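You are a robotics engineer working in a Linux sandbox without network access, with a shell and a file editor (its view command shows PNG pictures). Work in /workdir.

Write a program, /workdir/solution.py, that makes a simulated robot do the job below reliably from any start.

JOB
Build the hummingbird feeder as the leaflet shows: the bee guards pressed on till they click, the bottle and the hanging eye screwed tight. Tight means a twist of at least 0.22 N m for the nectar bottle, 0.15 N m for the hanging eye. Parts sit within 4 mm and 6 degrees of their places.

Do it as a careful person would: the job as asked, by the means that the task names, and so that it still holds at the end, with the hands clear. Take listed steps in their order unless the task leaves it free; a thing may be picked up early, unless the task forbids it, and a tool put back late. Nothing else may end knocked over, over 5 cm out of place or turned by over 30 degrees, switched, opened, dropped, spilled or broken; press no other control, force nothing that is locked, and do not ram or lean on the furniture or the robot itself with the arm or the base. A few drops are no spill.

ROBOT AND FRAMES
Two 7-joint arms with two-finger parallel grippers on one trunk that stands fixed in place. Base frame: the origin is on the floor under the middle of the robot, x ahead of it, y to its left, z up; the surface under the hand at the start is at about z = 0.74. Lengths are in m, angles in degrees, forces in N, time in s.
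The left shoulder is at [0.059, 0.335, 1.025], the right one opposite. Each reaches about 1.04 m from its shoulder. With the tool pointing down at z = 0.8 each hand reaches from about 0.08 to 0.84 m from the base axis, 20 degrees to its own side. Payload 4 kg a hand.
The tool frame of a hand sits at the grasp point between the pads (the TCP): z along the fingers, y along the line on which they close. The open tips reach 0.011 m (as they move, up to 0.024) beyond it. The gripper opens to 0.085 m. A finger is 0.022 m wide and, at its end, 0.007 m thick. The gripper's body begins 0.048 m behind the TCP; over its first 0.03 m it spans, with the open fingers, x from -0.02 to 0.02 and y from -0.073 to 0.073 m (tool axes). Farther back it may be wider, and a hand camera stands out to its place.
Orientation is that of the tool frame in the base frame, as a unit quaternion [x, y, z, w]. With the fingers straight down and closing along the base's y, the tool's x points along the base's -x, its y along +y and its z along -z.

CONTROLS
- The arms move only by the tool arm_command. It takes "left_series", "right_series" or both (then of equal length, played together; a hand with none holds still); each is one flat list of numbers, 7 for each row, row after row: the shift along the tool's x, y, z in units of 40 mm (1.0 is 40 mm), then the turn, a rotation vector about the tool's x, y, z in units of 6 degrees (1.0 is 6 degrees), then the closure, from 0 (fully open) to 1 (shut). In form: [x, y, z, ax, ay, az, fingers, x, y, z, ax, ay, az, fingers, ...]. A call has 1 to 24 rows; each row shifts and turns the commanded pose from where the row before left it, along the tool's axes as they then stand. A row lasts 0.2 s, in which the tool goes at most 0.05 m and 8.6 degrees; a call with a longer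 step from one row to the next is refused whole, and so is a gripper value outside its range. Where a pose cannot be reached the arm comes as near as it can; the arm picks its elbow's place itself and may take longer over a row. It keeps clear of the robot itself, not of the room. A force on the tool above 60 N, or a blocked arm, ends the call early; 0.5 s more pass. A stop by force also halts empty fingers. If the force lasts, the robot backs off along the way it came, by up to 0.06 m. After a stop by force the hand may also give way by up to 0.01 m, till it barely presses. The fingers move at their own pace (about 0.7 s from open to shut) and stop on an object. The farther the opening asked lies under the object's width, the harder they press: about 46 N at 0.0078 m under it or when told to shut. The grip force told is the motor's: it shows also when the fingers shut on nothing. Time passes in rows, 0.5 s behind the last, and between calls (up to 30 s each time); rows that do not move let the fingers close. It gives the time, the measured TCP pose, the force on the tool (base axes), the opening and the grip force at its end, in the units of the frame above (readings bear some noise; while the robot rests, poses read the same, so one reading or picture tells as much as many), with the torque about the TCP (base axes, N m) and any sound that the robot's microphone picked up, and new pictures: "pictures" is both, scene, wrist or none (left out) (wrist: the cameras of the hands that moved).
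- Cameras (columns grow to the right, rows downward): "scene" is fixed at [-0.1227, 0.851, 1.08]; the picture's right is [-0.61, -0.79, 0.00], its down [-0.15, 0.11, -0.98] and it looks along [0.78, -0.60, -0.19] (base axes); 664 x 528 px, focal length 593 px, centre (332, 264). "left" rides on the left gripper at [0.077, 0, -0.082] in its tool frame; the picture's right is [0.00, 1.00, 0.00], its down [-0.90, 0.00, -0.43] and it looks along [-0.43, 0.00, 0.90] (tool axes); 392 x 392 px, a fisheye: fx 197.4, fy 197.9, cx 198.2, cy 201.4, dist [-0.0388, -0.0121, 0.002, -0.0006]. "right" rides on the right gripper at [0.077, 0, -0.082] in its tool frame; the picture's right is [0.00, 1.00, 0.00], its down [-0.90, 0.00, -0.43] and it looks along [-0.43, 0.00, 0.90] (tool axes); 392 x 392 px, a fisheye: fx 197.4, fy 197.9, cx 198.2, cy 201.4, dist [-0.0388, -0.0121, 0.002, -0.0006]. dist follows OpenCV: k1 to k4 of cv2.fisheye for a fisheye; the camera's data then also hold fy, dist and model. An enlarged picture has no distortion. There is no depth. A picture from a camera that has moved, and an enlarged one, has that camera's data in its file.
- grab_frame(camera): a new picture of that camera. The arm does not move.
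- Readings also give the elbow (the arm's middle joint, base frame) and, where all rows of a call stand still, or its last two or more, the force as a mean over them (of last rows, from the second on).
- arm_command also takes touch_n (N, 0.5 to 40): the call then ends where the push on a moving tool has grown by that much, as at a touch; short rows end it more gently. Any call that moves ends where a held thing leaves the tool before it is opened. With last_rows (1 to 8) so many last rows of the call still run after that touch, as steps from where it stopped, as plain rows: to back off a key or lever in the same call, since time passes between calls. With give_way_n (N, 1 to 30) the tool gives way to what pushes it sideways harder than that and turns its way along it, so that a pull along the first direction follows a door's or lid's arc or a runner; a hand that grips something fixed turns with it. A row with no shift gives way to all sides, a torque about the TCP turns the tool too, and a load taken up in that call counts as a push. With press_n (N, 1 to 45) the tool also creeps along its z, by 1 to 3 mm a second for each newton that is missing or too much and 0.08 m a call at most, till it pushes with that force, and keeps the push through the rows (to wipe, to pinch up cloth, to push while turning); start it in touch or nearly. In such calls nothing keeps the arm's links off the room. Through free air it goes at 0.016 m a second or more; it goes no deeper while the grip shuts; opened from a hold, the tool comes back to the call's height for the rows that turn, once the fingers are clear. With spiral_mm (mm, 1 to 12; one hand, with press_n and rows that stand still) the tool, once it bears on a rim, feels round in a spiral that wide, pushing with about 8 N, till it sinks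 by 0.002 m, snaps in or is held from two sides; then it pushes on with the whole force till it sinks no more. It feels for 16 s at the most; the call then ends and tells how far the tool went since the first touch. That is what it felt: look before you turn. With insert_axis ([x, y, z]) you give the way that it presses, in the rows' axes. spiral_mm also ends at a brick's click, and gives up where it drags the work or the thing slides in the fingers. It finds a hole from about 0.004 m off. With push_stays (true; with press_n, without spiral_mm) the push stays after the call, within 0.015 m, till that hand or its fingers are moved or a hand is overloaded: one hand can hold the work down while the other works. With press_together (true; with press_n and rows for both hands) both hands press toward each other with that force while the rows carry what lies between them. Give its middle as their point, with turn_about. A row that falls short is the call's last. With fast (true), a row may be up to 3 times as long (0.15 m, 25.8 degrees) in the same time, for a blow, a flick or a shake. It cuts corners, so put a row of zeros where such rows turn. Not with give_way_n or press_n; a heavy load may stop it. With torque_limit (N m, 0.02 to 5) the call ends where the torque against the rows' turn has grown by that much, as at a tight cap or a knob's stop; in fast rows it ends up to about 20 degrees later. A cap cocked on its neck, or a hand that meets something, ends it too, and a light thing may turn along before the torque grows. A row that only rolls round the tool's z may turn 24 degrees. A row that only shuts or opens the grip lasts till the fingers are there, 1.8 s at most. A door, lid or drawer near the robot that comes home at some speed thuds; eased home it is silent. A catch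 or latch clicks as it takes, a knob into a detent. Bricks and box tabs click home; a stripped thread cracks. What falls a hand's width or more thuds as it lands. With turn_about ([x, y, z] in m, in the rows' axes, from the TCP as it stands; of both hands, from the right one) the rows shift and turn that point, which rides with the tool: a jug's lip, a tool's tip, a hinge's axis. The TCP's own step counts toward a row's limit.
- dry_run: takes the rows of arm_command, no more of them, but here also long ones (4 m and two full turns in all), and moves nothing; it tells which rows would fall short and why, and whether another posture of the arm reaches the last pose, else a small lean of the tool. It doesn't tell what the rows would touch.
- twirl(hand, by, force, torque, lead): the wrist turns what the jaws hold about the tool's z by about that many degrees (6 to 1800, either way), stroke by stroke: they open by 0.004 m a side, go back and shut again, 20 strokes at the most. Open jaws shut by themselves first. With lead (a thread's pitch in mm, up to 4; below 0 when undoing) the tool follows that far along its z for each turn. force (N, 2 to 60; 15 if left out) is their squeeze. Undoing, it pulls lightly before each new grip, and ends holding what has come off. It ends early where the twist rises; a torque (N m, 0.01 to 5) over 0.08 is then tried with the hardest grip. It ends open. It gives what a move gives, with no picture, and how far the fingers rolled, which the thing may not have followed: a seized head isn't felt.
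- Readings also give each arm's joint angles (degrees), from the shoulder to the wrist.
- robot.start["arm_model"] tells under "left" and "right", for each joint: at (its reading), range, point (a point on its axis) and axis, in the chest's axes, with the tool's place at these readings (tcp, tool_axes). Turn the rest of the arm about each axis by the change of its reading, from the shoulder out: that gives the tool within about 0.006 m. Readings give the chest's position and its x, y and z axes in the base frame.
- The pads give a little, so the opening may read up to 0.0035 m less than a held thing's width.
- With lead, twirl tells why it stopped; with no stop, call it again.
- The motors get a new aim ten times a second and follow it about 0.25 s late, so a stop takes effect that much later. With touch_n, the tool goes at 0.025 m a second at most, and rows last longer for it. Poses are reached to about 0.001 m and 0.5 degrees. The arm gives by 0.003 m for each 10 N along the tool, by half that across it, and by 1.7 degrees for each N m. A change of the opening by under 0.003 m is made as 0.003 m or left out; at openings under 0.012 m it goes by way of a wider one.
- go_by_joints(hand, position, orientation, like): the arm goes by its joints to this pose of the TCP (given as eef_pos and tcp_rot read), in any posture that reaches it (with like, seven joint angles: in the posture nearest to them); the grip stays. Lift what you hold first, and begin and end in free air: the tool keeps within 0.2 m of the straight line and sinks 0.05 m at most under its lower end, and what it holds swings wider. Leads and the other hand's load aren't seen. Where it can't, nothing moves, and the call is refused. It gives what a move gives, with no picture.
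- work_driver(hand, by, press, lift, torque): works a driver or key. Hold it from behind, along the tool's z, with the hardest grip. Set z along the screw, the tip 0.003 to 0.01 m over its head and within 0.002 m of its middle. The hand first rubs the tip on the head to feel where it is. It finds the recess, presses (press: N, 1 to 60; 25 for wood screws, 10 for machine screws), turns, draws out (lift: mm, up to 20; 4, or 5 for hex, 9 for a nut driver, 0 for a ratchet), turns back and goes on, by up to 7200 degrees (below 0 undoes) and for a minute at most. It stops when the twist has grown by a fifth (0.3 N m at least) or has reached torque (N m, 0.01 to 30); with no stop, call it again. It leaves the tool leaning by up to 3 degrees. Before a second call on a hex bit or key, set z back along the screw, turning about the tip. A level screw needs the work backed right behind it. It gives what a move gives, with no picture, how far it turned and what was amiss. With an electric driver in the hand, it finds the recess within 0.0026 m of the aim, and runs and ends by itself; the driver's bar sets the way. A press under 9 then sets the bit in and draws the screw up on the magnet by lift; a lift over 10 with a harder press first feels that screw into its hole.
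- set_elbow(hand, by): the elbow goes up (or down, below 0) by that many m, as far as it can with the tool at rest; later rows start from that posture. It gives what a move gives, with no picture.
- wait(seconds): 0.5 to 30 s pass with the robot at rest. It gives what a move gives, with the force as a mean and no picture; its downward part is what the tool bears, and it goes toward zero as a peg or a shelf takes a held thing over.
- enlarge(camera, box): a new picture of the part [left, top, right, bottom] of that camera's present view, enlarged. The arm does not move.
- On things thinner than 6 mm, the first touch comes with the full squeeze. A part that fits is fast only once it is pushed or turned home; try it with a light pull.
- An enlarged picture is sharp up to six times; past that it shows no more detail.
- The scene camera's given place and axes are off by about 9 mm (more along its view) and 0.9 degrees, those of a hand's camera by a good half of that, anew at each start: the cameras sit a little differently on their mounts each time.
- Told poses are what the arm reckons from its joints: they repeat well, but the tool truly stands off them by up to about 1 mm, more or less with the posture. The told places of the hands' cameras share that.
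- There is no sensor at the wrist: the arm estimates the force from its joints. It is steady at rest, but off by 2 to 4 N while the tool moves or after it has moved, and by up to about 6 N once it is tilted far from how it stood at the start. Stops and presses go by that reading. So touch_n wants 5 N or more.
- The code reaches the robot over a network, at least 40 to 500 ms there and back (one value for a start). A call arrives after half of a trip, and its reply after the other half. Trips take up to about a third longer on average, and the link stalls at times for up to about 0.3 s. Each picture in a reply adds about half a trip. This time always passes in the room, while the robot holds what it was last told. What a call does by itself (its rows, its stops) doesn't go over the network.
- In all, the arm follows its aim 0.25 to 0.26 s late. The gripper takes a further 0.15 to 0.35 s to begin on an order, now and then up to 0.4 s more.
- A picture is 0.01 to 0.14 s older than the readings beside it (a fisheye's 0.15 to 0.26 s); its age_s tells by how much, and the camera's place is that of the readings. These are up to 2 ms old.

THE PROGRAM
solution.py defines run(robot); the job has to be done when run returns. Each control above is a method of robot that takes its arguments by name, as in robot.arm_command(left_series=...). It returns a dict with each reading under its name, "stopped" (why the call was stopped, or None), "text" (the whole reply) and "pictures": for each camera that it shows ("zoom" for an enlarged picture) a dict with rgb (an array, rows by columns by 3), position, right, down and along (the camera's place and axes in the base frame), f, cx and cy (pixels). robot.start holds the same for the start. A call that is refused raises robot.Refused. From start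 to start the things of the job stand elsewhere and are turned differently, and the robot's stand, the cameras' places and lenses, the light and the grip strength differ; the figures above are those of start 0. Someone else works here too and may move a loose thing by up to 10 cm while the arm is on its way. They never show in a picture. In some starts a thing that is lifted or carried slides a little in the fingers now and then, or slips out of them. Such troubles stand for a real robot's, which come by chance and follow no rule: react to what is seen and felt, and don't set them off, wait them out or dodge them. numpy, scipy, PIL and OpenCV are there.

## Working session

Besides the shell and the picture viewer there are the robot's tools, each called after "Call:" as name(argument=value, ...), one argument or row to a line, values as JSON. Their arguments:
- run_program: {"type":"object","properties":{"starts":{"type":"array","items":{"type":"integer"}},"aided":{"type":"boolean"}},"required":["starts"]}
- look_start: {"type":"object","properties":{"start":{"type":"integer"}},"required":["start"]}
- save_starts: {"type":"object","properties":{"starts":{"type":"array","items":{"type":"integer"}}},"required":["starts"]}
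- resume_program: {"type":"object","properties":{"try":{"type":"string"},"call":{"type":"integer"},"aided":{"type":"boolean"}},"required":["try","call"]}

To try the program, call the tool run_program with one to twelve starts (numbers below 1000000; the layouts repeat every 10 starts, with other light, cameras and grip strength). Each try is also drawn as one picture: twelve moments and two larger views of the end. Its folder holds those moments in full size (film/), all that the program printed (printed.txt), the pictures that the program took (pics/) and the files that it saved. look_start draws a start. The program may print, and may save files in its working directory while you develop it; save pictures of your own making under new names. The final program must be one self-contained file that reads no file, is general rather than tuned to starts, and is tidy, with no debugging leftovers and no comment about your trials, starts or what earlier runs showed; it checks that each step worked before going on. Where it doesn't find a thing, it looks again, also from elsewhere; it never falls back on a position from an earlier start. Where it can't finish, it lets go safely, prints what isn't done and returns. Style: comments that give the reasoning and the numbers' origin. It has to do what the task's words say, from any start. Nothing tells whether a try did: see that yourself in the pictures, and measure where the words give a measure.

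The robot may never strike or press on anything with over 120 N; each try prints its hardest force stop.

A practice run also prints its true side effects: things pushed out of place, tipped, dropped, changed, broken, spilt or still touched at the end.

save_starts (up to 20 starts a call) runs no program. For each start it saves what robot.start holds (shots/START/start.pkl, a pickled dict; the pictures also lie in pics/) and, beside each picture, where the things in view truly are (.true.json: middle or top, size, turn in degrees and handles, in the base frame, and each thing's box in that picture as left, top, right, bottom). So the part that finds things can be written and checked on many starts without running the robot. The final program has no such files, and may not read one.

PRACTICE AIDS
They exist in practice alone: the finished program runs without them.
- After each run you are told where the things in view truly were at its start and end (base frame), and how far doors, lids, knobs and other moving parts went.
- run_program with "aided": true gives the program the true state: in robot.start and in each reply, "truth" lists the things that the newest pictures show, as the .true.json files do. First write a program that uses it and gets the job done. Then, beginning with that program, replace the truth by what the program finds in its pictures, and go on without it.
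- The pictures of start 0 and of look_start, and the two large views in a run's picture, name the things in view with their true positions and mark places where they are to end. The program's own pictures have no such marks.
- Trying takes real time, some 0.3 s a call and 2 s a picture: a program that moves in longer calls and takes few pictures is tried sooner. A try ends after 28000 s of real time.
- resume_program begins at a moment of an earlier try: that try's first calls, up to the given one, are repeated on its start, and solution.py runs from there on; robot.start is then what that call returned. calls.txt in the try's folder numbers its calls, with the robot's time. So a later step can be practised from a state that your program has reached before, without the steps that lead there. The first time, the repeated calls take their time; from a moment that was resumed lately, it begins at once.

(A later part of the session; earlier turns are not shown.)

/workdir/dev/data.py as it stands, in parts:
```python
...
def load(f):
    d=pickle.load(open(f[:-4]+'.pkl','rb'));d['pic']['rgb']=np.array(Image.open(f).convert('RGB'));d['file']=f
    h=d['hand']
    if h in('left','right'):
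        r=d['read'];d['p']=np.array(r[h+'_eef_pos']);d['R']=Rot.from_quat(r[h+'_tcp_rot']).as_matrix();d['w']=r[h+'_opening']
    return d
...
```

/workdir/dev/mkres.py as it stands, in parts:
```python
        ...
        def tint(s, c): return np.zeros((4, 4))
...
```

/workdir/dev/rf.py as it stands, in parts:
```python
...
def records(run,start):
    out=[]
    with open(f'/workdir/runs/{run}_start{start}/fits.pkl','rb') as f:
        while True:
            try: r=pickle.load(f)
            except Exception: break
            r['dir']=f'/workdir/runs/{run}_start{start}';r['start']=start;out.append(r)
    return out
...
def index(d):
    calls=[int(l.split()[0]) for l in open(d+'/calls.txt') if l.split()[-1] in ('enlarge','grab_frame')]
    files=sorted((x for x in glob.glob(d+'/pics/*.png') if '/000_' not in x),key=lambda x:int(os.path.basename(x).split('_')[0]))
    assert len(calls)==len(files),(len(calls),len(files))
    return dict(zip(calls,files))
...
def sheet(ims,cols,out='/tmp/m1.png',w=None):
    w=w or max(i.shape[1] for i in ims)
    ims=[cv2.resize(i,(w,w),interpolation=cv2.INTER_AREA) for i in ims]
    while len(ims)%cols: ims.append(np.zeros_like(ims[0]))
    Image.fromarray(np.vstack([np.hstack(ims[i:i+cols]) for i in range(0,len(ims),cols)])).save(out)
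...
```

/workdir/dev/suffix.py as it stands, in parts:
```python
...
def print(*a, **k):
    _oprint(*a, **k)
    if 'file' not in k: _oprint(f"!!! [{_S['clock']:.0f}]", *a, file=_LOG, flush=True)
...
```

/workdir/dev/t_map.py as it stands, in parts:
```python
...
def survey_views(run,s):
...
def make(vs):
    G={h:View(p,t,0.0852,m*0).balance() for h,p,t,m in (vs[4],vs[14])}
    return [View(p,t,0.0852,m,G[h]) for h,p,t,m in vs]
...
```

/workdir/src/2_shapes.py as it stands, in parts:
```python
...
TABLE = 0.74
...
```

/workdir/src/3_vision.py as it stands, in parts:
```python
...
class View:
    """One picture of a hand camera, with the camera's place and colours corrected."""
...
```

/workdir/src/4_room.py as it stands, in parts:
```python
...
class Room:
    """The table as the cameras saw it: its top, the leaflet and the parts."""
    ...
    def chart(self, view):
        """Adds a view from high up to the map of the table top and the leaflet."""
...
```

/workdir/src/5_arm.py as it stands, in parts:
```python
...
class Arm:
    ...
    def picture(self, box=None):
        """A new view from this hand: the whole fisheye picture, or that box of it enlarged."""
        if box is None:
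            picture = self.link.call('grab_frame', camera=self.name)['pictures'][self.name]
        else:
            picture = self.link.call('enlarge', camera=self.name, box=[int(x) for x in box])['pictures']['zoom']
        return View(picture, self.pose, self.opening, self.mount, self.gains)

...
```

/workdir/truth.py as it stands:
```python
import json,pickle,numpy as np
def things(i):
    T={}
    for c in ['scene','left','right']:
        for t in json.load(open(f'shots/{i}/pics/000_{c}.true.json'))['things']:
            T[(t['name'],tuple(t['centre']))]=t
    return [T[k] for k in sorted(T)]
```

Call:
run_program(
  starts=[82,83,84,85,86,87,88,89,90,91],
  aided=true,
)

```text
start 82: the program ran to its end; ended at 607 s after 529 calls; force stops 0; side effects: none; picture: runs/018_start82/film.png
truly, at the start (base frame, m): feeder base middle [0.749, 0.257, 0.767], turned 78.0 degrees; perch ring middle [0.663, 0.594, 0.747], turned -72.0 degrees; gasket middle [0.531, 0.283, 0.743], turned 111.0 degrees; feeder flower middle [0.618, -0.018, 0.747], turned -31.0 degrees; feeder flower middle [0.668, 0.135, 0.747], turned -19.0 degrees; feeder flower middle [0.54, -0.031, 0.747], turned -40.0 degrees; feeder flower middle [0.892, 0.005, 0.747], turned -42.0 degrees; feeder flower middle [0.672, -0.077, 0.747], turned 163.0 degrees; ant moat middle [0.73, -0.224, 0.75], turned -21.0 degrees; bee guard middle [0.503, 0.147, 0.747], turned 48.0 degrees; bee guard middle [0.541, 0.144, 0.747], turned -100.0 degrees; bee guard middle [0.726, -0.067, 0.747], turned -117.0 degrees; bee guard middle [0.792, 0.054, 0.747], turned 92.0 degrees; bee guard middle [0.583, -0.212, 0.747], turned -7.0 degrees; nectar bottle middle [0.607, 0.267,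 0.769], turned -86.0 degrees; hanging eye middle [0.637, -0.259, 0.748], turned 25.0 degrees
truly, at the end (base frame, m): feeder base middle [0.704, 0.264, 0.767], turned 76.0 degrees; perch ring middle [0.703, 0.265, 0.755], turned -67.0 degrees; gasket middle [0.704, 0.264, 0.773], turned 174.0 degrees; feeder flower middle [0.749, 0.253, 0.777], turned 1.0 degrees; feeder flower middle [0.675, 0.299, 0.777], turned -139.0 degrees; feeder flower middle [0.662, 0.247, 0.777], turned 5.0 degrees; feeder flower middle [0.729, 0.302, 0.777], turned 0.0 degrees; feeder flower middle [0.707, 0.218, 0.777], turned -66.0 degrees; ant moat middle [0.73, -0.224, 0.75], turned -21.0 degrees; bee guard middle [0.662, 0.247, 0.792], turned 34.0 degrees; bee guard middle [0.749, 0.252, 0.792], turned -117.0 degrees; bee guard middle [0.689, 0.345, 0.747], turned 61.0 degrees; bee guard middle [0.729, 0.303, 0.792], turned 78.0 degrees; bee guard middle [0.675, 0.299, 0.792], turned 26.0 degrees; nectar bottle middle [0.635, 0.575, 0.769], turned -177.0 degrees; hanging eye middle [0.637, -0.259, 0.748], turned 25.0 degrees
flower: the flower is not where it was seen
flower: the flower is not where it was seen
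flower: the flower is not where it was seen
flower: CHAOS 13/27 hand 0.060 from base; [0.747, 0.278, 0.779] tilt 17 r=0.053; [0.743, 0.253, 0.777] tilt 0 r=0.047
bee guard: CHAOS 12/20 hand 0.064 from base; [0.689, 0.345, 0.747] tilt 0 r=0.083; [0.746, 0.251, 0.792] tilt 0 r=0.047
bee guard: CHAOS 3/7 hand 0.258 from base; [0.635, 0.575, 0.769] tilt 90 r=0.320
bee guard: a part that is in the way cannot be moved
bee guard: a part that is in the way cannot be moved
bee guard: a part that is in the way cannot be moved
bee guard: a part that is in the way cannot be moved
bee guard: a part that is in the way cannot be moved
bee guard: a part that is in the way cannot be moved
Not done: bee guard, nectar bottle, ant moat, hanging eye

start 83: the program ran to its end; ended at 768 s after 494 calls; force stops 0; side effects: none; picture: runs/018_start83/film.png
truly, at the start (base frame, m): feeder base middle [0.748, 0.214, 0.767], turned 87.0 degrees; perch ring middle [0.608, 0.479, 0.747], turned 81.0 degrees; gasket middle [0.595, 0.206, 0.743], turned 160.0 degrees; feeder flower middle [0.562, 0.268, 0.747], turned -116.0 degrees; feeder flower middle [0.739, -0.105, 0.747], turned 84.0 degrees; feeder flower middle [0.635, 0.1, 0.747], turned 102.0 degrees; feeder flower middle [0.518, -0.289, 0.747], turned -133.0 degrees; feeder flower middle [0.795, -0.204, 0.747], turned -172.0 degrees; ant moat middle [0.562, 0.09, 0.75], turned -48.0 degrees; bee guard middle [0.476, 0.326, 0.747], turned -58.0 degrees; bee guard middle [0.529, -0.105, 0.747], turned 63.0 degrees; bee guard middle [0.729, -0.156, 0.747], turned 90.0 degrees; bee guard middle [0.604, -0.186, 0.747], turned 173.0 degrees; bee guard middle [0.6, -0.254, 0.747], turned 95.0 degrees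; nectar bottle middle [0.769, 0.032, 0.769], turned 71.0 degrees; hanging eye middle [0.672, -0.126, 0.748], turned 82.0 degrees
truly, at the end (base frame, m): feeder base middle [0.696, 0.224, 0.767], turned 87.0 degrees; perch ring middle [0.695, 0.223, 0.755], turned -58.0 degrees; gasket middle [0.696, 0.224, 0.773], turned 51.0 degrees; feeder flower middle [0.713, 0.266, 0.777], turned -58.0 degrees; feeder flower middle [0.707, 0.179, 0.777], turned 87.0 degrees; feeder flower middle [0.661, 0.253, 0.777], turned 158.0 degrees; feeder flower middle [0.657, 0.199, 0.777], turned -57.0 degrees; feeder flower middle [0.741, 0.221, 0.777], turned -130.0 degrees; ant moat middle [0.562, 0.09, 0.75], turned -48.0 degrees; bee guard middle [0.708, 0.179, 0.792], turned -33.0 degrees; bee guard middle [0.713, 0.266, 0.792], turned 60.0 degrees; bee guard middle [0.9, -0.147, 0.748], turned 91.0 degrees; bee guard middle [0.742, 0.221, 0.792], turned -174.0 degrees; bee guard middle [0.66, 0.253, 0.792], turned 122.0 degrees; nectar bottle middle [0.536, 0.006, 0.812], turned -53.0 degrees; hanging eye middle [0.672, -0.126, 0.748], turned 82.0 degrees
perch ring: CHAOS 1/22 hand 0.190 from base; [0.61, 0.476, 0.747] tilt 0 r=0.294
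flower: CHAOS 2/12 hand 0.247 from base; [0.647, 0.075, 0.747] tilt 0 r=0.156; [0.703, 0.179, 0.777] tilt 0 r=0.046
bee guard: CHAOS 1/13 hand 0.305 from base; [0.9, -0.147, 0.748] tilt 90 r=0.424; [0.74, 0.221, 0.792] tilt 0 r=0.046
bee guard: a part that is in the way cannot be moved
bee guard: a part that is in the way cannot be moved
bee guard: a part that is in the way cannot be moved
bee guard: a part that is in the way cannot be moved
bee guard: a part that is in the way cannot be moved
bee guard: a part that is in the way cannot be moved
bee guard: a part that is in the way cannot be moved
Not done: bee guard, nectar bottle, ant moat, hanging eye

start 84: the program ran to its end; ended at 527 s after 433 calls; force stops 0; side effects: none; picture: runs/018_start84/film.png
truly, at the start (base frame, m): feeder base middle [0.756, 0.242, 0.767], turned 43.0 degrees; perch ring middle [0.704, 0.548, 0.747], turned -25.0 degrees; gasket middle [0.503, 0.443, 0.743], turned 20.0 degrees; feeder flower middle [0.518, -0.117, 0.747], turned -110.0 degrees; feeder flower middle [0.535, 0.248, 0.747], turned -134.0 degrees; feeder flower middle [0.746, 0.083, 0.747], turned -112.0 degrees; feeder flower middle [0.609, 0.059, 0.747], turned 142.0 degrees; feeder flower middle [0.689, 0.009, 0.747], turned 64.0 degrees; ant moat middle [0.652, -0.075, 0.75], turned -63.0 degrees; bee guard middle [0.596, 0.227, 0.747], turned 136.0 degrees; bee guard middle [0.688, 0.078, 0.747], turned 162.0 degrees; bee guard middle [0.719, -0.069, 0.747], turned 5.0 degrees; bee guard middle [0.865, -0.049, 0.747], turned -87.0 degrees; bee guard middle [0.787, -0.055, 0.747], turned 29.0 degrees; nectar bottle middle [0.484, 0.154, 0.769], turned 6.0 degrees; hanging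 eye middle [0.545, 0.025, 0.748], turned 69.0 degrees
truly, at the end (base frame, m): feeder base middle [0.696, 0.248, 0.767], turned 43.0 degrees; perch ring middle [0.695, 0.247, 0.755], turned -29.0 degrees; gasket middle [0.696, 0.249, 0.773], turned 5.0 degrees; feeder flower middle [0.674, 0.208, 0.777], turned -29.0 degrees; feeder flower middle [0.617, 0.266, 0.772], turned -83.0 degrees; feeder flower middle [0.738, 0.268, 0.777], turned -28.0 degrees; feeder flower middle [0.728, 0.216, 0.777], turned 114.0 degrees; feeder flower middle [0.651, 0.257, 0.777], turned 43.0 degrees; ant moat middle [0.652, -0.075, 0.75], turned -63.0 degrees; bee guard middle [0.655, 0.424, 0.747], turned -119.0 degrees; bee guard middle [0.688, 0.078, 0.747], turned 162.0 degrees; bee guard middle [0.719, -0.069, 0.747], turned 5.0 degrees; bee guard middle [0.865, -0.049, 0.747], turned -87.0 degrees; bee guard middle [0.787, -0.055, 0.747], turned 29.0 degrees; nectar bottle middle [0.626, 0.516, 0.812], turned 120.0 degrees; hanging eye middle [0.545, 0.025, 0.748], turned 69.0 degrees
feeder base: no feeder base is to be seen
flower: CHAOS 4/11 hand 0.072 from base; [0.651, 0.257, 0.777] tilt 0 r=0.045; [0.617, 0.266, 0.772] tilt 56 r=0.080
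flower: the flower is not where it was seen
flower: the flower is not where it was seen
flower: the flower is not where it was seen
flower: a part that is in the way cannot be moved
flower: the flower is not where it was seen
flower: the flower is not where it was seen
Not done: flower, bee guard, nectar bottle, ant moat, hanging eye

start 85: the program ran to its end; ended at 462 s after 343 calls; force stops 0; side effects: none; picture: runs/018_start85/film.png
truly, at the start (base frame, m): feeder base middle [0.686, 0.282, 0.767], turned -66.0 degrees; perch ring middle [0.702, 0.534, 0.747], turned -28.0 degrees; gasket middle [0.533, 0.35, 0.743], turned -172.0 degrees; feeder flower middle [0.537, 0.187, 0.747], turned -174.0 degrees; feeder flower middle [0.505, 0.28, 0.747], turned 6.0 degrees; feeder flower middle [0.569, -0.253, 0.747], turned -72.0 degrees; feeder flower middle [0.684, -0.283, 0.747], turned -26.0 degrees; feeder flower middle [0.574, 0.073, 0.747], turned -89.0 degrees; ant moat middle [0.543, -0.153, 0.75], turned 108.0 degrees; bee guard middle [0.601, -0.093, 0.747], turned 39.0 degrees; bee guard middle [0.674, -0.015, 0.747], turned 41.0 degrees; bee guard middle [0.725, -0.126, 0.747], turned 147.0 degrees; bee guard middle [0.508, -0.299, 0.747], turned -51.0 degrees; nectar bottle middle [0.693, 0.093, 0.769], turned -33.0 degrees; hanging eye middle [0.831, -0.112, 0.748], turned 10.0 degrees
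truly, at the end (base frame, m): feeder base middle [0.685, 0.281, 0.767], turned -66.0 degrees; perch ring middle [0.686, 0.281, 0.755], turned 8.0 degrees; gasket middle [0.685, 0.281, 0.773], turned -170.0 degrees; feeder flower middle [0.709, 0.322, 0.777], turned -137.0 degrees; feeder flower middle [0.614, 0.326, 0.754], turned -98.0 degrees; feeder flower middle [0.731, 0.272, 0.777], turned -66.0 degrees; feeder flower middle [0.654, 0.316, 0.777], turned -66.0 degrees; feeder flower middle [0.644, 0.262, 0.777], turned -65.0 degrees; ant moat middle [0.543, -0.153, 0.75], turned 108.0 degrees; bee guard middle [0.798, 0.122, 0.747], turned 131.0 degrees; bee guard middle [0.601, -0.093, 0.747], turned 39.0 degrees; bee guard middle [0.674, -0.015, 0.747], turned 41.0 degrees; bee guard middle [0.725, -0.126, 0.747], turned 147.0 degrees; bee guard middle [0.508, -0.299, 0.747], turned -51.0 degrees; nectar bottle middle [0.693, 0.093, 0.769], turned -33.0 degrees; hanging eye middle [0.831, -0.112, 0.748], turned 10.0 degrees
flower: CHAOS 4/8 hand 0.075 from base; [0.614, 0.326, 0.754] tilt 73 r=0.085; [0.644, 0.262, 0.777] tilt 0 r=0.047
flower: CHAOS 6/22 hand 0.277 from base; [0.722, -0.044, 0.751] tilt 60 r=0.328; [0.644, 0.262, 0.777] tilt 0 r=0.046
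flower: a part that is in the way cannot be moved
flower: a part that is in the way cannot be moved
flower: the flower is not where it was seen
flower: a part that is in the way cannot be moved
flower: the flower is not where it was seen
flower: the flower is not where it was seen
flower: a part that is in the way cannot be moved
Not done: flower, bee guard, nectar bottle, ant moat, hanging eye

start 86: the program ran to its end; ended at 461 s after 406 calls; force stops 0; side effects: none; picture: runs/018_start86/film.png
truly, at the start (base frame, m): feeder base middle [0.672, 0.134, 0.767], turned 6.0 degrees; perch ring middle [0.702, 0.499, 0.747], turned 91.0 degrees; gasket middle [0.546, 0.281, 0.743], turned 102.0 degrees; feeder flower middle [0.532, -0.21, 0.747], turned 173.0 degrees; feeder flower middle [0.627, -0.385, 0.747], turned -6.0 degrees; feeder flower middle [0.769, -0.172, 0.747], turned -109.0 degrees; feeder flower middle [0.553, -0.312, 0.747], turned 106.0 degrees; feeder flower middle [0.933, -0.194, 0.747], turned -164.0 degrees; ant moat middle [0.537, 0.053, 0.75], turned -64.0 degrees; bee guard middle [0.705, -0.228, 0.747], turned -26.0 degrees; bee guard middle [0.561, -0.136, 0.747], turned -78.0 degrees; bee guard middle [0.693, 0.021, 0.747], turned -164.0 degrees; bee guard middle [0.657, -0.014, 0.747], turned -151.0 degrees; bee guard middle [0.658, -0.233, 0.747], turned 136.0 degrees; nectar bottle middle [0.528, -0.04, 0.769], turned -174.0 degrees; hanging eye middle [0.751, -0.073, 0.748], turned 42.0 degrees
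truly, at the end (base frame, m): feeder base middle [0.67, 0.134, 0.767], turned 6.0 degrees; perch ring middle [0.67, 0.135, 0.755], turned 151.0 degrees; gasket middle [0.598, 0.212, 0.758], turned 165.0 degrees; feeder flower middle [0.532, -0.21, 0.747], turned 173.0 degrees; feeder flower middle [0.627, -0.385, 0.747], turned -6.0 degrees; feeder flower middle [0.769, -0.172, 0.747], turned -109.0 degrees; feeder flower middle [0.553, -0.312, 0.747], turned 106.0 degrees; feeder flower middle [0.933, -0.194, 0.747], turned -164.0 degrees; ant moat middle [0.537, 0.053, 0.75], turned -64.0 degrees; bee guard middle [0.705, -0.228, 0.747], turned -26.0 degrees; bee guard middle [0.561, -0.136, 0.747], turned -78.0 degrees; bee guard middle [0.625, 0.334, 0.747], turned -164.0 degrees; bee guard middle [0.657, -0.014, 0.747], turned -151.0 degrees; bee guard middle [0.658, -0.233, 0.747], turned 136.0 degrees; nectar bottle middle [0.528, -0.04, 0.769], turned -174.0 degrees; hanging eye middle [0.751, -0.073, 0.748], turned 42.0 degrees
perch ring: CHAOS 6/13 hand 0.262 from base; [0.693, 0.44, 0.747] tilt 0 r=0.305
gasket: stopped in row 16 (left hand): the held thing left the tool; the commanded pose is now the measured one
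gasket: the gasket is not where it was seen
gasket: no gasket is to be seen
gasket: the gasket is not where it was seen
gasket: no gasket is to be seen
gasket: no gasket is to be seen
gasket: the gasket is not where it was seen
Not done: gasket, flower, bee guard, nectar bottle, ant moat, hanging eye

start 87: the program ran to its end; ended at 1421 s after 942 calls; force stops 0; side effects: hf moat on the floor; picture: runs/018_start87/film.png
truly, at the start (base frame, m): feeder base middle [0.749, 0.142, 0.767], turned 24.0 degrees; perch ring middle [0.686, 0.417, 0.747], turned -15.0 degrees; gasket middle [0.57, 0.147, 0.743], turned -119.0 degrees; feeder flower middle [0.602, 0.064, 0.747], turned 132.0 degrees; feeder flower middle [0.53, 0.071, 0.747], turned 110.0 degrees; feeder flower middle [0.823, -0.001, 0.747], turned -113.0 degrees; feeder flower middle [0.65, -0.276, 0.747], turned -7.0 degrees; feeder flower middle [0.591, -0.18, 0.747], turned -66.0 degrees; ant moat middle [0.659, -0.1, 0.75], turned 74.0 degrees; bee guard middle [0.595, 0.244, 0.747], turned -83.0 degrees; bee guard middle [0.581, -0.033, 0.747], turned 135.0 degrees; bee guard middle [0.546, -0.077, 0.747], turned -171.0 degrees; bee guard middle [0.72, -0.078, 0.747], turned 132.0 degrees; bee guard middle [0.656, -0.201, 0.747], turned -143.0 degrees; nectar bottle middle [0.764, -0.29, 0.769], turned 107.0 degrees; hanging eye middle [0.718, -0.001, 0.748], turned 26.0 degrees
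truly, at the end (base frame, m): feeder base middle [0.685, 0.156, 0.767], turned -9.0 degrees; perch ring middle [0.683, 0.155, 0.755], turned -81.0 degrees; gasket middle [0.684, 0.156, 0.773], turned -86.0 degrees; feeder flower middle [0.717, 0.189, 0.777], turned -81.0 degrees; feeder flower middle [0.663, 0.196, 0.777], turned 63.0 degrees; feeder flower middle [0.639, 0.148, 0.777], turned -79.0 degrees; feeder flower middle [0.678, 0.11, 0.777], turned -80.0 degrees; feeder flower middle [0.726, 0.135, 0.777], turned -81.0 degrees; ant moat middle [0.344, -0.348, 0.026], turned -43.0 degrees; bee guard middle [0.726, 0.135, 0.792], turned -107.0 degrees; bee guard middle [0.717, 0.189, 0.792], turned 109.0 degrees; bee guard middle [0.663, 0.197, 0.792], turned -168.0 degrees; bee guard middle [0.639, 0.148, 0.792], turned 82.0 degrees; bee guard middle [0.678, 0.11, 0.792], turned -154.0 degrees; nectar bottle middle [0.685, 0.156, 0.848], turned 18.0 degrees; hanging eye middle [0.718, -0.001, 0.748], turned 26.0 degrees
perch ring: CHAOS 4/5 hand 0.189 from base; [0.639, 0.013, 0.751] tilt 60 r=0.170; [0.53, 0.071, 0.747] tilt 0 r=0.230
flower: CHAOS 8/18 hand 0.192 from base; [0.638, 0.184, 0.777] tilt 0 r=0.046; [0.724, 0.166, 0.777] tilt 0 r=0.046
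ant moat: CHAOS 10/17 hand 0.049 from base; [0.724, -0.181, 0.026] tilt 84 r=0.340
ant moat: no ant moat is to be seen
ant moat: no ant moat is to be seen
ant moat: no ant moat is to be seen
ant moat: no ant moat is to be seen
ant moat: no ant moat is to be seen
ant moat: no ant moat is to be seen
Not done: ant moat, hanging eye

start 88: the program ran to its end; ended at 1221 s after 753 calls; force stops 0; side effects: none; picture: runs/018_start88/film.png
truly, at the start (base frame, m): feeder base middle [0.714, 0.18, 0.767], turned -113.0 degrees; perch ring middle [0.716, 0.415, 0.747], turned -4.0 degrees; gasket middle [0.554, 0.389, 0.743], turned 96.0 degrees; feeder flower middle [0.762, -0.166, 0.747], turned 100.0 degrees; feeder flower middle [0.568, 0.052, 0.747], turned 164.0 degrees; feeder flower middle [0.541, 0.12, 0.747], turned 1.0 degrees; feeder flower middle [0.875, -0.25, 0.747], turned -42.0 degrees; feeder flower middle [0.653, -0.414, 0.747], turned -107.0 degrees; ant moat middle [0.583, -0.166, 0.75], turned 41.0 degrees; bee guard middle [0.717, -0.246, 0.747], turned -147.0 degrees; bee guard middle [0.637, -0.262, 0.747], turned 65.0 degrees; bee guard middle [0.814, -0.325, 0.747], turned 173.0 degrees; bee guard middle [0.505, -0.211, 0.747], turned 68.0 degrees; bee guard middle [0.559, -0.297, 0.747], turned 92.0 degrees; nectar bottle middle [0.751, -0.004, 0.769], turned -42.0 degrees; hanging eye middle [0.689, -0.167, 0.748], turned -79.0 degrees
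truly, at the end (base frame, m): feeder base middle [0.693, 0.176, 0.767], turned -173.0 degrees; perch ring middle [0.694, 0.176, 0.755], turned -100.0 degrees; feeder flower middle [0.671, 0.136, 0.777], turned -29.0 degrees; feeder flower middle [0.724, 0.142, 0.777], turned 43.0 degrees; feeder flower middle [0.687, 0.222, 0.777], turned -100.0 degrees; feeder flower middle [0.734, 0.196, 0.777], turned -100.0 degrees; feeder flower middle [0.647, 0.185, 0.777], turned -29.0 degrees; ant moat middle [0.692, 0.177, 0.901], turned 47.0 degrees; bee guard middle [0.648, 0.185, 0.792], turned 173.0 degrees; bee guard middle [0.687, 0.222, 0.792], turned 18.0 degrees; bee guard middle [0.67, 0.136, 0.792], turned 128.0 degrees; bee guard middle [0.724, 0.142, 0.792], turned 51.0 degrees; bee guard middle [0.735, 0.195, 0.792], turned 91.0 degrees; nectar bottle middle [0.693, 0.176, 0.848], turned 77.0 degrees; hanging eye middle [0.692, 0.176, 0.933], turned 13.0 degrees
flower: CHAOS 3/9 hand 0.047 from base; [0.642, 0.207, 0.777] tilt 0 r=0.047; [0.569, 0.052, 0.747] tilt 0 r=0.179
flower: CHAOS 4/14 hand 0.094 from base; [0.615, 0.322, 0.751] tilt 60 r=0.151; [0.642, 0.207, 0.777] tilt 0 r=0.047
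nectar bottle: CHAOS 1/14 hand 0.226 from base; [0.653, 0.455, 0.812] tilt 0 r=0.270
ant moat: CHAOS 1/14 hand 0.282 from base; [0.586, -0.17, 0.75] tilt 0 r=0.364
hanging eye: CHAOS 1/11 hand 0.164 from base; [0.601, -0.014, 0.763] tilt 0 r=0.213
The feeder is built.

start 89: the program ran to its end; ended at 696 s after 630 calls; force stops 0; side effects: none; picture: runs/018_start89/film.png
truly, at the start (base frame, m): feeder base middle [0.69, 0.2, 0.767], turned -90.0 degrees; perch ring middle [0.743, 0.448, 0.747], turned 51.0 degrees; gasket middle [0.53, 0.447, 0.743], turned -104.0 degrees; feeder flower middle [0.522, 0.115, 0.747], turned -104.0 degrees; feeder flower middle [0.57, -0.306, 0.747], turned 89.0 degrees; feeder flower middle [0.848, -0.001, 0.747], turned -114.0 degrees; feeder flower middle [0.693, -0.205, 0.747], turned -10.0 degrees; feeder flower middle [0.566, -0.074, 0.747], turned 84.0 degrees; ant moat middle [0.528, 0.202, 0.75], turned 23.0 degrees; bee guard middle [0.663, -0.094, 0.747], turned 50.0 degrees; bee guard middle [0.589, 0.047, 0.747], turned 92.0 degrees; bee guard middle [0.566, 0.087, 0.747], turned -174.0 degrees; bee guard middle [0.576, 0.002, 0.747], turned -103.0 degrees; nectar bottle middle [0.726, 0.041, 0.769], turned 20.0 degrees; hanging eye middle [0.506, -0.038, 0.748], turned 137.0 degrees
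truly, at the end (base frame, m): feeder base middle [0.697, 0.199, 0.767], turned -91.0 degrees; perch ring middle [0.697, 0.199, 0.755], turned 53.0 degrees; gasket middle [0.697, 0.199, 0.773], turned 143.0 degrees; feeder flower middle [0.734, 0.171, 0.777], turned -90.0 degrees; feeder flower middle [0.734, 0.225, 0.777], turned 53.0 degrees; feeder flower middle [0.682, 0.155, 0.777], turned -91.0 degrees; feeder flower middle [0.683, 0.243, 0.777], turned -19.0 degrees; feeder flower middle [0.651, 0.199, 0.777], turned 126.0 degrees; ant moat middle [0.596, 0.544, 0.75], turned 28.0 degrees; bee guard middle [0.733, 0.171, 0.792], turned 64.0 degrees; bee guard middle [0.877, 0.113, 0.748], turned -138.0 degrees; bee guard middle [0.623, 0.157, 0.748], turned 165.0 degrees; bee guard middle [0.683, 0.243, 0.792], turned 105.0 degrees; bee guard middle [0.734, 0.225, 0.792], turned -60.0 degrees; nectar bottle middle [0.687, 0.424, 0.812], turned 102.0 degrees; hanging eye middle [0.506, -0.038, 0.748], turned 137.0 degrees
flower: CHAOS 1/20 hand 0.452 from base; [0.544, -0.348, 0.747] tilt 180 r=0.567; [0.693, -0.205, 0.747] tilt 0 r=0.404
flower: the flower is not where it was seen
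flower: CHAOS 4/16 hand 0.173 from base; [0.645, -0.078, 0.751] tilt 60 r=0.282; [0.678, 0.155, 0.777] tilt 0 r=0.047
flower: the flower is not where it was seen
flower: the flower is not where it was seen
flower: the flower is not where it was seen
flower: the flower is not where it was seen
bee guard: CHAOS 2/10 hand 0.046 from base; [0.733, 0.226, 0.792] tilt 0 r=0.047; [0.733, 0.172, 0.792] tilt 0 r=0.047
bee guard: CHAOS 8/19 hand 0.060 from base; [0.733, 0.226, 0.792] tilt 0 r=0.047; [0.623, 0.157, 0.748] tilt 90 r=0.083
bee guard: the bee guard is not where it was seen
bee guard: the bee guard is not where it was seen
bee guard: a part that is in the way cannot be moved
bee guard: a part that is in the way cannot be moved
bee guard: a part that is in the way cannot be moved
bee guard: a part that is in the way cannot be moved
bee guard: a part that is in the way cannot be moved
bee guard: a part that is in the way cannot be moved
Not done: bee guard, nectar bottle, ant moat, hanging eye

start 90: the program ran to its end; ended at 666 s after 521 calls; force stops 0; side effects: none; picture: runs/018_start90/film.png
truly, at the start (base frame, m): feeder base middle [0.72, 0.257, 0.767], turned 91.0 degrees; perch ring middle [0.74, 0.492, 0.747], turned -136.0 degrees; gasket middle [0.534, 0.274, 0.743], turned 100.0 degrees; feeder flower middle [0.585, 0.01, 0.747], turned 26.0 degrees; feeder flower middle [0.715, -0.046, 0.747], turned 58.0 degrees; feeder flower middle [0.66, -0.252, 0.747], turned 138.0 degrees; feeder flower middle [0.551, -0.096, 0.747], turned 89.0 degrees; feeder flower middle [0.691, -0.178, 0.747], turned -15.0 degrees; ant moat middle [0.706, 0.077, 0.75], turned -106.0 degrees; bee guard middle [0.521, -0.144, 0.747],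 turned -50.0 degrees; bee guard middle [0.511, 0.224, 0.747], turned 60.0 degrees; bee guard middle [0.817, -0.052, 0.747], turned 140.0 degrees; bee guard middle [0.763, -0.11, 0.747], turned 180.0 degrees; bee guard middle [0.497, 0.055, 0.747], turned -147.0 degrees; nectar bottle middle [0.58, 0.196, 0.769], turned -86.0 degrees; hanging eye middle [0.636, -0.055, 0.748], turned -54.0 degrees
truly, at the end (base frame, m): feeder base middle [0.7, 0.26, 0.767], turned 91.0 degrees; perch ring middle [0.701, 0.261, 0.755], turned 163.0 degrees; gasket middle [0.7, 0.261, 0.773], turned 154.0 degrees; feeder flower middle [0.713, 0.304, 0.777], turned 91.0 degrees; feeder flower middle [0.663, 0.233, 0.777], turned 92.0 degrees; feeder flower middle [0.746, 0.261, 0.777], turned 164.0 degrees; feeder flower middle [0.715, 0.216, 0.777], turned 92.0 degrees; feeder flower middle [0.662, 0.287, 0.777], turned 19.0 degrees; ant moat middle [0.627, 0.455, 0.75], turned -52.0 degrees; bee guard middle [0.746, 0.261, 0.792], turned -49.0 degrees; bee guard middle [0.663, 0.232, 0.792], turned 92.0 degrees; bee guard middle [0.662, 0.286, 0.792], turned 158.0 degrees; bee guard middle [0.669, 0.185, 0.747], turned -1.0 degrees; bee guard middle [0.713, 0.304, 0.792], turned -146.0 degrees; nectar bottle middle [0.565, 0.664, 0.812], turned -59.0 degrees; hanging eye middle [0.636, -0.055, 0.748], turned -54.0 degrees
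flower: the fingers missed the flower
bee guard: CHAOS 4/16 hand 0.184 from base; [0.73, -0.022, 0.748] tilt 88 r=0.284; [0.817, -0.052, 0.747] tilt 0 r=0.334
bee guard: CHAOS 4/9 hand 0.024 from base; [0.663, 0.232, 0.792] tilt 0 r=0.045; [0.669, 0.185, 0.747] tilt 0 r=0.080
bee guard: a part that is in the way cannot be moved
bee guard: a part that is in the way cannot be moved
bee guard: a part that is in the way cannot be moved
bee guard: a part that is in the way cannot be moved
bee guard: a part that is in the way cannot be moved
bee guard: a part that is in the way cannot be moved
Not done: bee guard, nectar bottle, ant moat, hanging eye

start 91: the program ran to its end; ended at 387 s after 347 calls; force stops 0; side effects: none; picture: runs/018_start91/film.png
truly, at the start (base frame, m): feeder base middle [0.626, 0.237, 0.767], turned -2.0 degrees; perch ring middle [0.686, 0.498, 0.747], turned 41.0 degrees; gasket middle [0.59, 0.118, 0.743], turned -75.0 degrees; feeder flower middle [0.703, 0.107, 0.747], turned -171.0 degrees; feeder flower middle [0.547, -0.004, 0.747], turned -20.0 degrees; feeder flower middle [0.615, -0.274, 0.747], turned 170.0 degrees; feeder flower middle [0.709, -0.27, 0.747], turned -161.0 degrees; feeder flower middle [0.563, -0.123, 0.747], turned 166.0 degrees; ant moat middle [0.703, -0.202, 0.75], turned -178.0 degrees; bee guard middle [0.641, -0.226, 0.747], turned -74.0 degrees; bee guard middle [0.723, -0.077, 0.747], turned 175.0 degrees; bee guard middle [0.813, 0.177, 0.747], turned -59.0 degrees; bee guard middle [0.716, -0.138, 0.747], turned 88.0 degrees; bee guard middle [0.761, -0.083, 0.747], turned -113.0 degrees; nectar bottle middle [0.843, 0.015, 0.769], turned -118.0 degrees; hanging eye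 middle [0.611, 0.003, 0.748], turned 84.0 degrees
truly, at the end (base frame, m): feeder base middle [0.627, 0.238, 0.767], turned -1.0 degrees; perch ring middle [0.628, 0.238, 0.755], turned -1.0 degrees; gasket middle [0.627, 0.237, 0.773], turned -95.0 degrees; feeder flower middle [0.671, 0.223, 0.777], turned -145.0 degrees; feeder flower middle [0.563, 0.291, 0.76], turned -130.0 degrees; feeder flower middle [0.584, 0.224, 0.777], turned -145.0 degrees; feeder flower middle [0.655, 0.274, 0.777], turned 143.0 degrees; feeder flower middle [0.576, 0.14, 0.757], turned 94.0 degrees; ant moat middle [0.703, -0.202, 0.75], turned -178.0 degrees; bee guard middle [0.641, -0.226, 0.747], turned -74.0 degrees; bee guard middle [0.723, -0.077, 0.747], turned 175.0 degrees; bee guard middle [0.813, 0.177, 0.747], turned -59.0 degrees; bee guard middle [0.716, -0.138, 0.747], turned 88.0 degrees; bee guard middle [0.761, -0.083, 0.747], turned -113.0 degrees; nectar bottle middle [0.843, 0.015, 0.769], turned -118.0 degrees; hanging eye middle [0.611, 0.003, 0.748], turned 84.0 degrees
flower: CHAOS 7/17 hand 0.089 from base; [0.576, 0.14, 0.757] tilt 117 r=0.110; [0.671, 0.222, 0.777] tilt 0 r=0.046
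flower: CHAOS 7/12 hand 0.073 from base; [0.563, 0.29, 0.76] tilt 2 r=0.081; [0.576, 0.14, 0.757] tilt 117 r=0.111
flower: the fingers missed the flower
flower: the flower is not where it was seen
flower: a part that is in the way cannot be moved
flower: the flower is not where it was seen
flower: the flower is not where it was seen
flower: the flower is not where it was seen
flower: the flower is not where it was seen
flower: a part that is in the way cannot be moved
Not done: flower, bee guard, nectar bottle, ant moat, hanging eye
```

```bash
cd /workdir; export OMP_NUM_THREADS=1 OPENBLAS_NUM_THREADS=1; grep -E "MOUNT|PARTS|!!!" runs/018_start84/log.txt | head -8 | cut -c1-400; python3 dev/t_map.py 018:84; cat > /tmp/t3.py <<'E'
import sys; sys.path[:0]=['/workdir/dev','/workdir']
from t_map import *
R=records('/workdir/runs/018_start84') if 0 else None
import pickle
f=open('/workdir/runs/018_start84/fits.pkl','rb')
while True:
    try: r=pickle.load(f)
    except EOFError: break
    if r['shape'] in('BASE',) and r['n']<110: print(r['n'],r['chain'][-50:],r['pose'][0].round(3),round(r['support'],2),r['seen'])
E
python3 /tmp/t3.py | head -30; sed -n 1,30p dev/rf.py | cut -c1-200
```

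```text
   MOUNT right 1.31,3.90,-8.65,-0.09,-0.01,0.21 gains 0.86,0.82,0.75
   MOUNT left 4.11,2.01,-3.90,0.09,0.22,-0.35 gains 0.78,0.76,0.71
!!! [127] feeder base: no feeder base is to be seen
   PARTS 8 gas(503,442) moa(652,-73) gua(719,-67) flo(689,11) flo(520,-116) gua(863,-47) gua(787,-53) rin(704,548)
   MOUNT right 1.73,4.37,-8.77,-0.06,-0.10,0.40 gains 0.85,0.81,0.76
   MOUNT left 2.83,-0.26,-5.26,-0.22,0.46,-0.40 gains 0.79,0.77,0.72
   PARTS 16 gas(504,442) bot(485,153/90) gua(596,226) flo(535,247) gua(689,77) flo(747,83) moa(652,-75) gua(719,-68) eye(546,25/105) flo(690,10) flo(609,59) flo(519,-117) gua(866,-49) gua(788,-55) rin(706,550)
!!! [399] flower: CHAOS 4/11 hand 0.072 from base; [0.651, 0.257, 0.777] tilt 0 r=0.045; [0.617, 0.266, 0.772] tilt 56 r=0.080
6 begin>survey>take_in>notice>recognise>identify [0.738 0.252 0.74 ] 0.2 91
7 begin>survey>take_in>notice>recognise>identify [0.744 0.249 0.74 ] 0.45 177
"""Replay tools for the fits of real runs."""
import sys,glob,json,pickle,os,time
from PIL import Image
exec(''.join(open(f).read() for f in sorted(glob.glob('/workdir/src/[1234]_*.py'))))
def records(run,start):
    out=[]
    with open(f'/workdir/runs/{run}_start{start}/fits.pkl','rb') as f:
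        while True:
            try: r=pickle.load(f)
            except Exception: break
            r['dir']=f'/workdir/runs/{run}_start{start}';r['start']=start;out.append(r)
    return out
@lru_cache
def index(d):
    calls=[int(l.split()[0]) for l in open(d+'/calls.txt') if l.split()[-1] in ('enlarge','grab_frame')]
    files=sorted((x for x in glob.glob(d+'/pics/*.png') if '/000_' not in x),key=lambda x:int(os.path.basename(x).split('_')[0]))
    assert len(calls)==len(files),(len(calls),len(files))
    return dict(zip(calls,files))
def picture(d,n):
    f=index(d)[n]
    j=json.load(open(f[:-4]+'.json'));j['rgb']=np.array(Image.open(f).convert('RGB'))
    for k in ('position','right','down','along'): j[k]=np.array(j[k])
    return j
def view_of(r,hidden=True):
    v=View(picture(r['dir'],r['n']),Pose(*r['tool']),r['opening'],np.zeros(6),r.get('gains',1))
    v.eye,v.axes=r['eye'],r['axes']
    if hidden and r['hidden'] is not None:
        v.hidden=np.unpackbits(r['hidden'])[:v.size[0]*v.size[1]].reshape(v.size[::-1]).astype(np.uint8)
    return v
def draw(v,items,k=1.5,text=''):Traceback (most recent call last):
  File "/workdir/dev/t_map.py", line 26, in <module>
    run,s=a.split(':');s=int(s);V=make(survey_views(run,s));R=Room()
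                                       ~~~~~~~~~~~~^^^^^^^
  File "/workdir/dev/t_map.py", line 9, in survey_views
    third=int(re.search(r'#(\d+) \S+ \S*survey>travel>go>glide l',log)[1])
              ~~~~~~~~~~~~~~~~~~~~~~~~~~~~~~~~~~~~~~~~~~~~~~~~~~~~~~~~^^^
TypeError: 'NoneType' object is not subscriptable
```

```bash
cd /workdir; export OMP_NUM_THREADS=1 OPENBLAS_NUM_THREADS=1; sed -i 's/survey>travel>go>glide l/survey>travel>(?:go>)+glide l/' dev/t_map.py; python3 dev/t_map.py 018:84; cat > /tmp/t3.py <<'E'
import sys; sys.path[:0]=['/workdir/dev','/workdir']
from t_map import *
V=make(survey_views('018',84)); ims=[]
for k in (2,4,5,7,9,14):
    v=V[k]; ims.append(v.picture['rgb']); 
for k in (2,4,5,7,9,14):
    v=V[k]; im=np.dstack([(v.tint('white')>0.85)&(v.smooth[...,1]>100),v.tint('wood')>0.5,v.tint('wood')>9]).astype(np.uint8)*255; ims.append(im)
sheet(ims,6,w=260)
E
python3 /tmp/t3.py
```

```text
Traceback (most recent call last):
  File "/workdir/dev/t_map.py", line 26, in <module>
    run,s=a.split(':');s=int(s);V=make(survey_views(run,s));R=Room()
                                       ~~~~~~~~~~~~^^^^^^^
  File "/workdir/dev/t_map.py", line 9, in survey_views
    third=int(re.search(r'#(\d+) \S+ \S*survey>travel>(?:go>)+glide l',log)[1])
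              ~~~~~~~~~~~~~~~~~~~~~~~~~~~~~~~~~~~~~~~~~~~~~~~~~~~~~~~~~~~~~^^^
TypeError: 'NoneType' object is not subscriptable
Traceback (most recent call last):
  File "/tmp/t3.py", line 3, in <module>
    V=make(survey_views('018',84)); ims=[]
           ~~~~~~~~~~~~^^^^^^^^^^
  File "/workdir/dev/t_map.py", line 9, in survey_views
    third=int(re.search(r'#(\d+) \S+ \S*survey>travel>(?:go>)+glide l',log)[1])
              ~~~~~~~~~~~~~~~~~~~~~~~~~~~~~~~~~~~~~~~~~~~~~~~~~~~~~~~~~~~~~^^^
TypeError: 'NoneType' object is not subscriptable
```

View /tmp/m1.png

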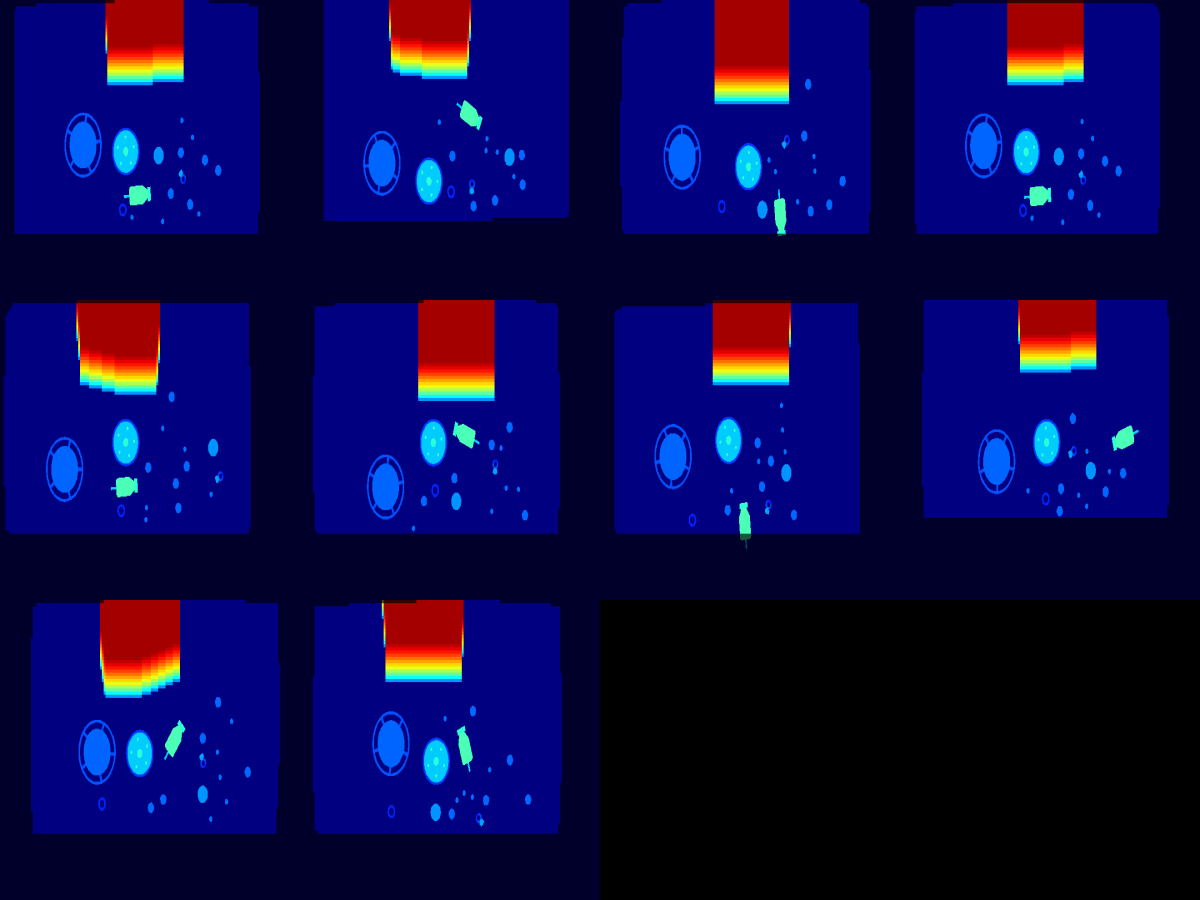

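```bash
cd /workdir; export OMP_NUM_THREADS=1 OPENBLAS_NUM_THREADS=1; grep "survey>travel" runs/018_start84/log.txt | head -3 | cut -c1-90; sed -i 's/survey>travel>(?:go>)+glide l/survey>travel>(?:_?go>)+glide l/' dev/t_map.py; python3 dev/t_map.py 018:84 && python3 /tmp/t3.py
```

```text
#30 [47] begin>survey>travel>park>_go>go>glide r n=21 p=399.6,-560.0,998.9 yaw=-20 tilt=-0
#32 [50] begin>survey>travel>_go>go>glide l n=9 p=499.5,139.6,1040.1 yaw=-0 tilt=25.0 F=0.
#143 [163] begin>survey>travel>park>_go>go>glide r n=21 p=401.4,-559.5,998.8 yaw=-20 tilt=
018:84 leaflet x>0.93 y -0.09..0.33 edge 0.46 miss false
```

View /tmp/m1.png

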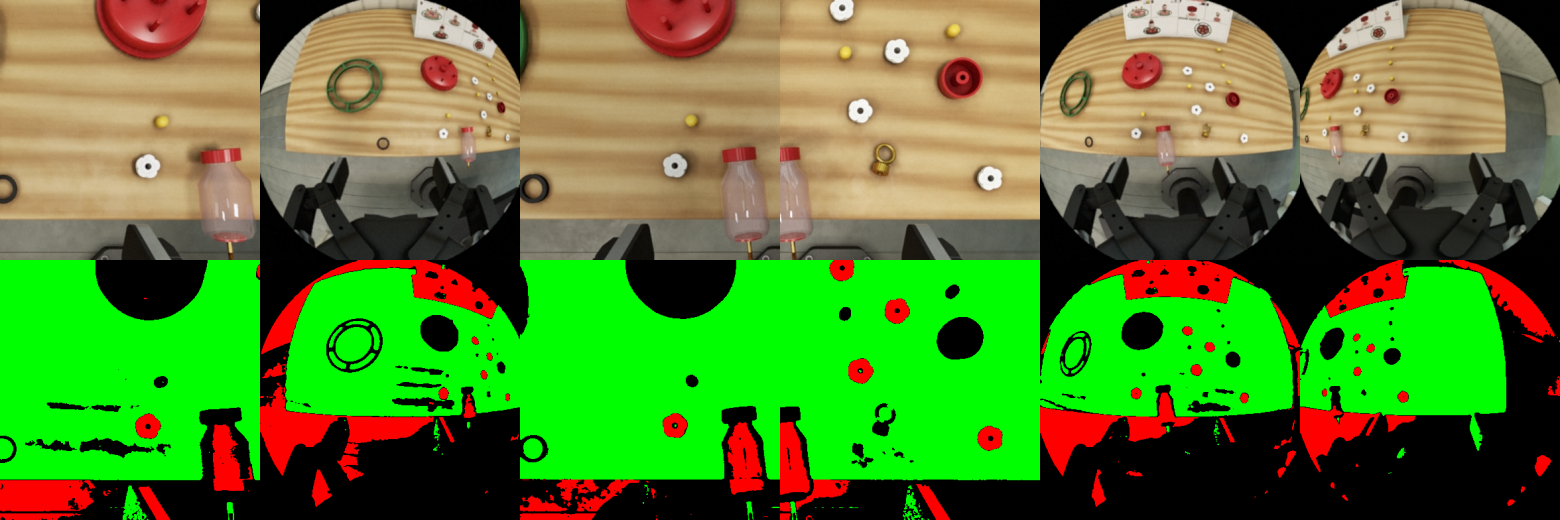

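```bash
cd /workdir; grep -E "^#[0-9]+ " runs/018_start84/log.txt | sed -n 1,32p | cut -c1-120 | grep -v calibrate | head -20
```

```text
#1 [7] begin>survey>jump l n=0 p=499.8,420.5,1040.1 yaw=0 tilt=25.0 F=-0.1,-3.6,-1.0 T=0.45,-0.31,0.17 w=85.3 gf=0 q=-32
#2 [17] begin>survey>jump r n=0 p=500.2,-200.0,1039.8 yaw=0 tilt=25.1 F=0.7,1.4,0.7 T=-0.21,0.30,-0.14 w=85.3 gf=0 q=13,
#30 [47] begin>survey>travel>park>_go>go>glide r n=21 p=399.6,-560.0,998.9 yaw=-20 tilt=-0.3 F=0.8,1.4,0.8 T=-0.27,0.18,
#32 [50] begin>survey>travel>_go>go>glide l n=9 p=499.5,139.6,1040.1 yaw=-0 tilt=25.0 F=0.3,-0.8,-0.2 T=-0.06,0.02,-0.06
#53 [78] begin>survey>find>travel>_go>go>glide l n=15 p=520.6,139.5,1040.0 yaw=-0 tilt=25.2 F=-0.4,-1.3,1.1 T=0.09,0.04,
#60 [84] begin>survey>find>travel>_go>go>glide l n=10 p=519.0,450.6,1040.8 yaw=0 tilt=25.2 F=-0.1,-3.1,-0.2 T=0.48,-0.18
#67 [89] begin>survey>find>travel>park>_go>go>glide l n=7 p=399.5,559.8,1000.6 yaw=20 tilt=0.1 F=-0.1,-1.8,-0.7 T=0.31,-
#69 [92] begin>survey>find>travel>_go>go>glide r n=13 p=520.3,-149.5,1038.4 yaw=0 tilt=24.8 F=1.3,0.4,0.7 T=-0.10,0.34,0
#76 [98] begin>survey>find>travel>_go>go>glide r n=8 p=519.7,-400.7,1039.9 yaw=0 tilt=25.1 F=0.1,0.3,-0.6 T=-0.06,0.03,-
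#83 [103] begin>survey>find>travel>park>_go>go>glide r n=7 p=399.3,-559.0,999.4 yaw=-20 tilt=0.1 F=0.2,2.0,0.5 T=-0.34,0
#85 [107] begin>survey>find>travel>_go>go>glide l n=15 p=630.2,139.9,1041.4 yaw=0 tilt=25.0 F=-0.6,-2.2,-0.4 T=0.37,0.11
#92 [112] begin>survey>find>travel>_go>go>glide l n=10 p=630.3,450.6,1039.8 yaw=0 tilt=25.1 F=-0.7,-2.6,-0.1 T=0.26,-0.2
#99 [117] begin>survey>find>travel>park>_go>go>glide l n=9 p=399.8,559.5,999.9 yaw=20 tilt=0.3 F=1.7,-0.8,0.0 T=0.18,0.0
#101 [122] begin>survey>find>travel>_go>go>glide r n=15 p=631.2,-150.1,1037.5 yaw=-0 tilt=24.6 F=0.9,1.5,0.7 T=-0.18,0.1
#108 [127] begin>survey>find>travel>_go>go>glide r n=8 p=630.5,-400.7,1040.6 yaw=0 tilt=25.2 F=0.7,1.3,1.1 T=-0.30,0.26,
#114 [131] begin>survey>jump l n=0 p=499.9,419.6,1039.7 yaw=-0 tilt=25.1 F=-1.5,-1.3,-0.1 T=0.03,-0.29,0.02 w=85.3 gf=0 
#115 [134] begin>survey>jump r n=0 p=499.7,-200.4,1040.2 yaw=0 tilt=24.8 F=0.7,1.1,-0.1 T=-0.24,0.10,-0.12 w=85.3 gf=0 q
```

```bash
cd /workdir; export OMP_NUM_THREADS=1 OPENBLAS_NUM_THREADS=1; cat > /tmp/t3.py <<'E'
import sys; sys.path[:0]=['/workdir/dev','/workdir']
from t_map import *
d='/workdir/runs/018_start84'; ns=sorted(index(d)); print(ns[:40])
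print([l.strip() for l in open(d+'/calls.txt')][:16])
vs=survey_views('018',84)
G={'left':np.array([0.78,0.76,0.71]),'right':np.array([0.86,0.82,0.75])}
ims=[]
for n0 in (4,10,33):
    R=Room(); grp=[n for n in ns if n>=n0][:5]
    k={4:0,10:10,33:5}[n0]; h,_,t,m=vs[k]
    for n in grp: R.chart(View(picture(d,n),t,0.0852,m,G[h]))
    ims.append(cv2.resize((np.dstack([R.paper,R.wood,R.top[::4,::4]])[::-1,::-1]*255).astype(np.uint8),None,fx=3,fy=3,interpolation=0))
    up=np.argwhere(R.fixed>TABLE+0.001)*R.CELL+R.CORNER; print(up.min(0) if len(up) else None)
sheet(ims,3,w=400)
E
python3 /tmp/t3.py
```

```text
[3, 4, 5, 6, 7, 8, 9, 10, 11, 12, 13, 14, 15, 18, 21, 25, 28, 33, 34, 35, 36, 37, 38, 41, 44, 48, 51, 54, 55, 56, 57, 58, 61, 62, 63, 64, 65, 70, 71, 72]
['1 7.4 s go_by_joints', '2 17.1 s go_by_joints', '3 17.3 s grab_frame', '4 17.6 s enlarge', '5 17.9 s enlarge', '6 18.3 s enlarge', '7 18.6 s enlarge', '8 19.0 s grab_frame', '9 19.3 s grab_frame', '10 19.6 s enlarge', '11 20.0 s enlarge', '12 20.3 s enlarge', '13 20.6 s enlarge', '14 21.0 s grab_frame', '15 24.4 s enlarge', '16 24.8 s dry_run']
[ 0.92 -0.16]
[ 0.93 -0.09]
[ 0.92 -0.19]
```

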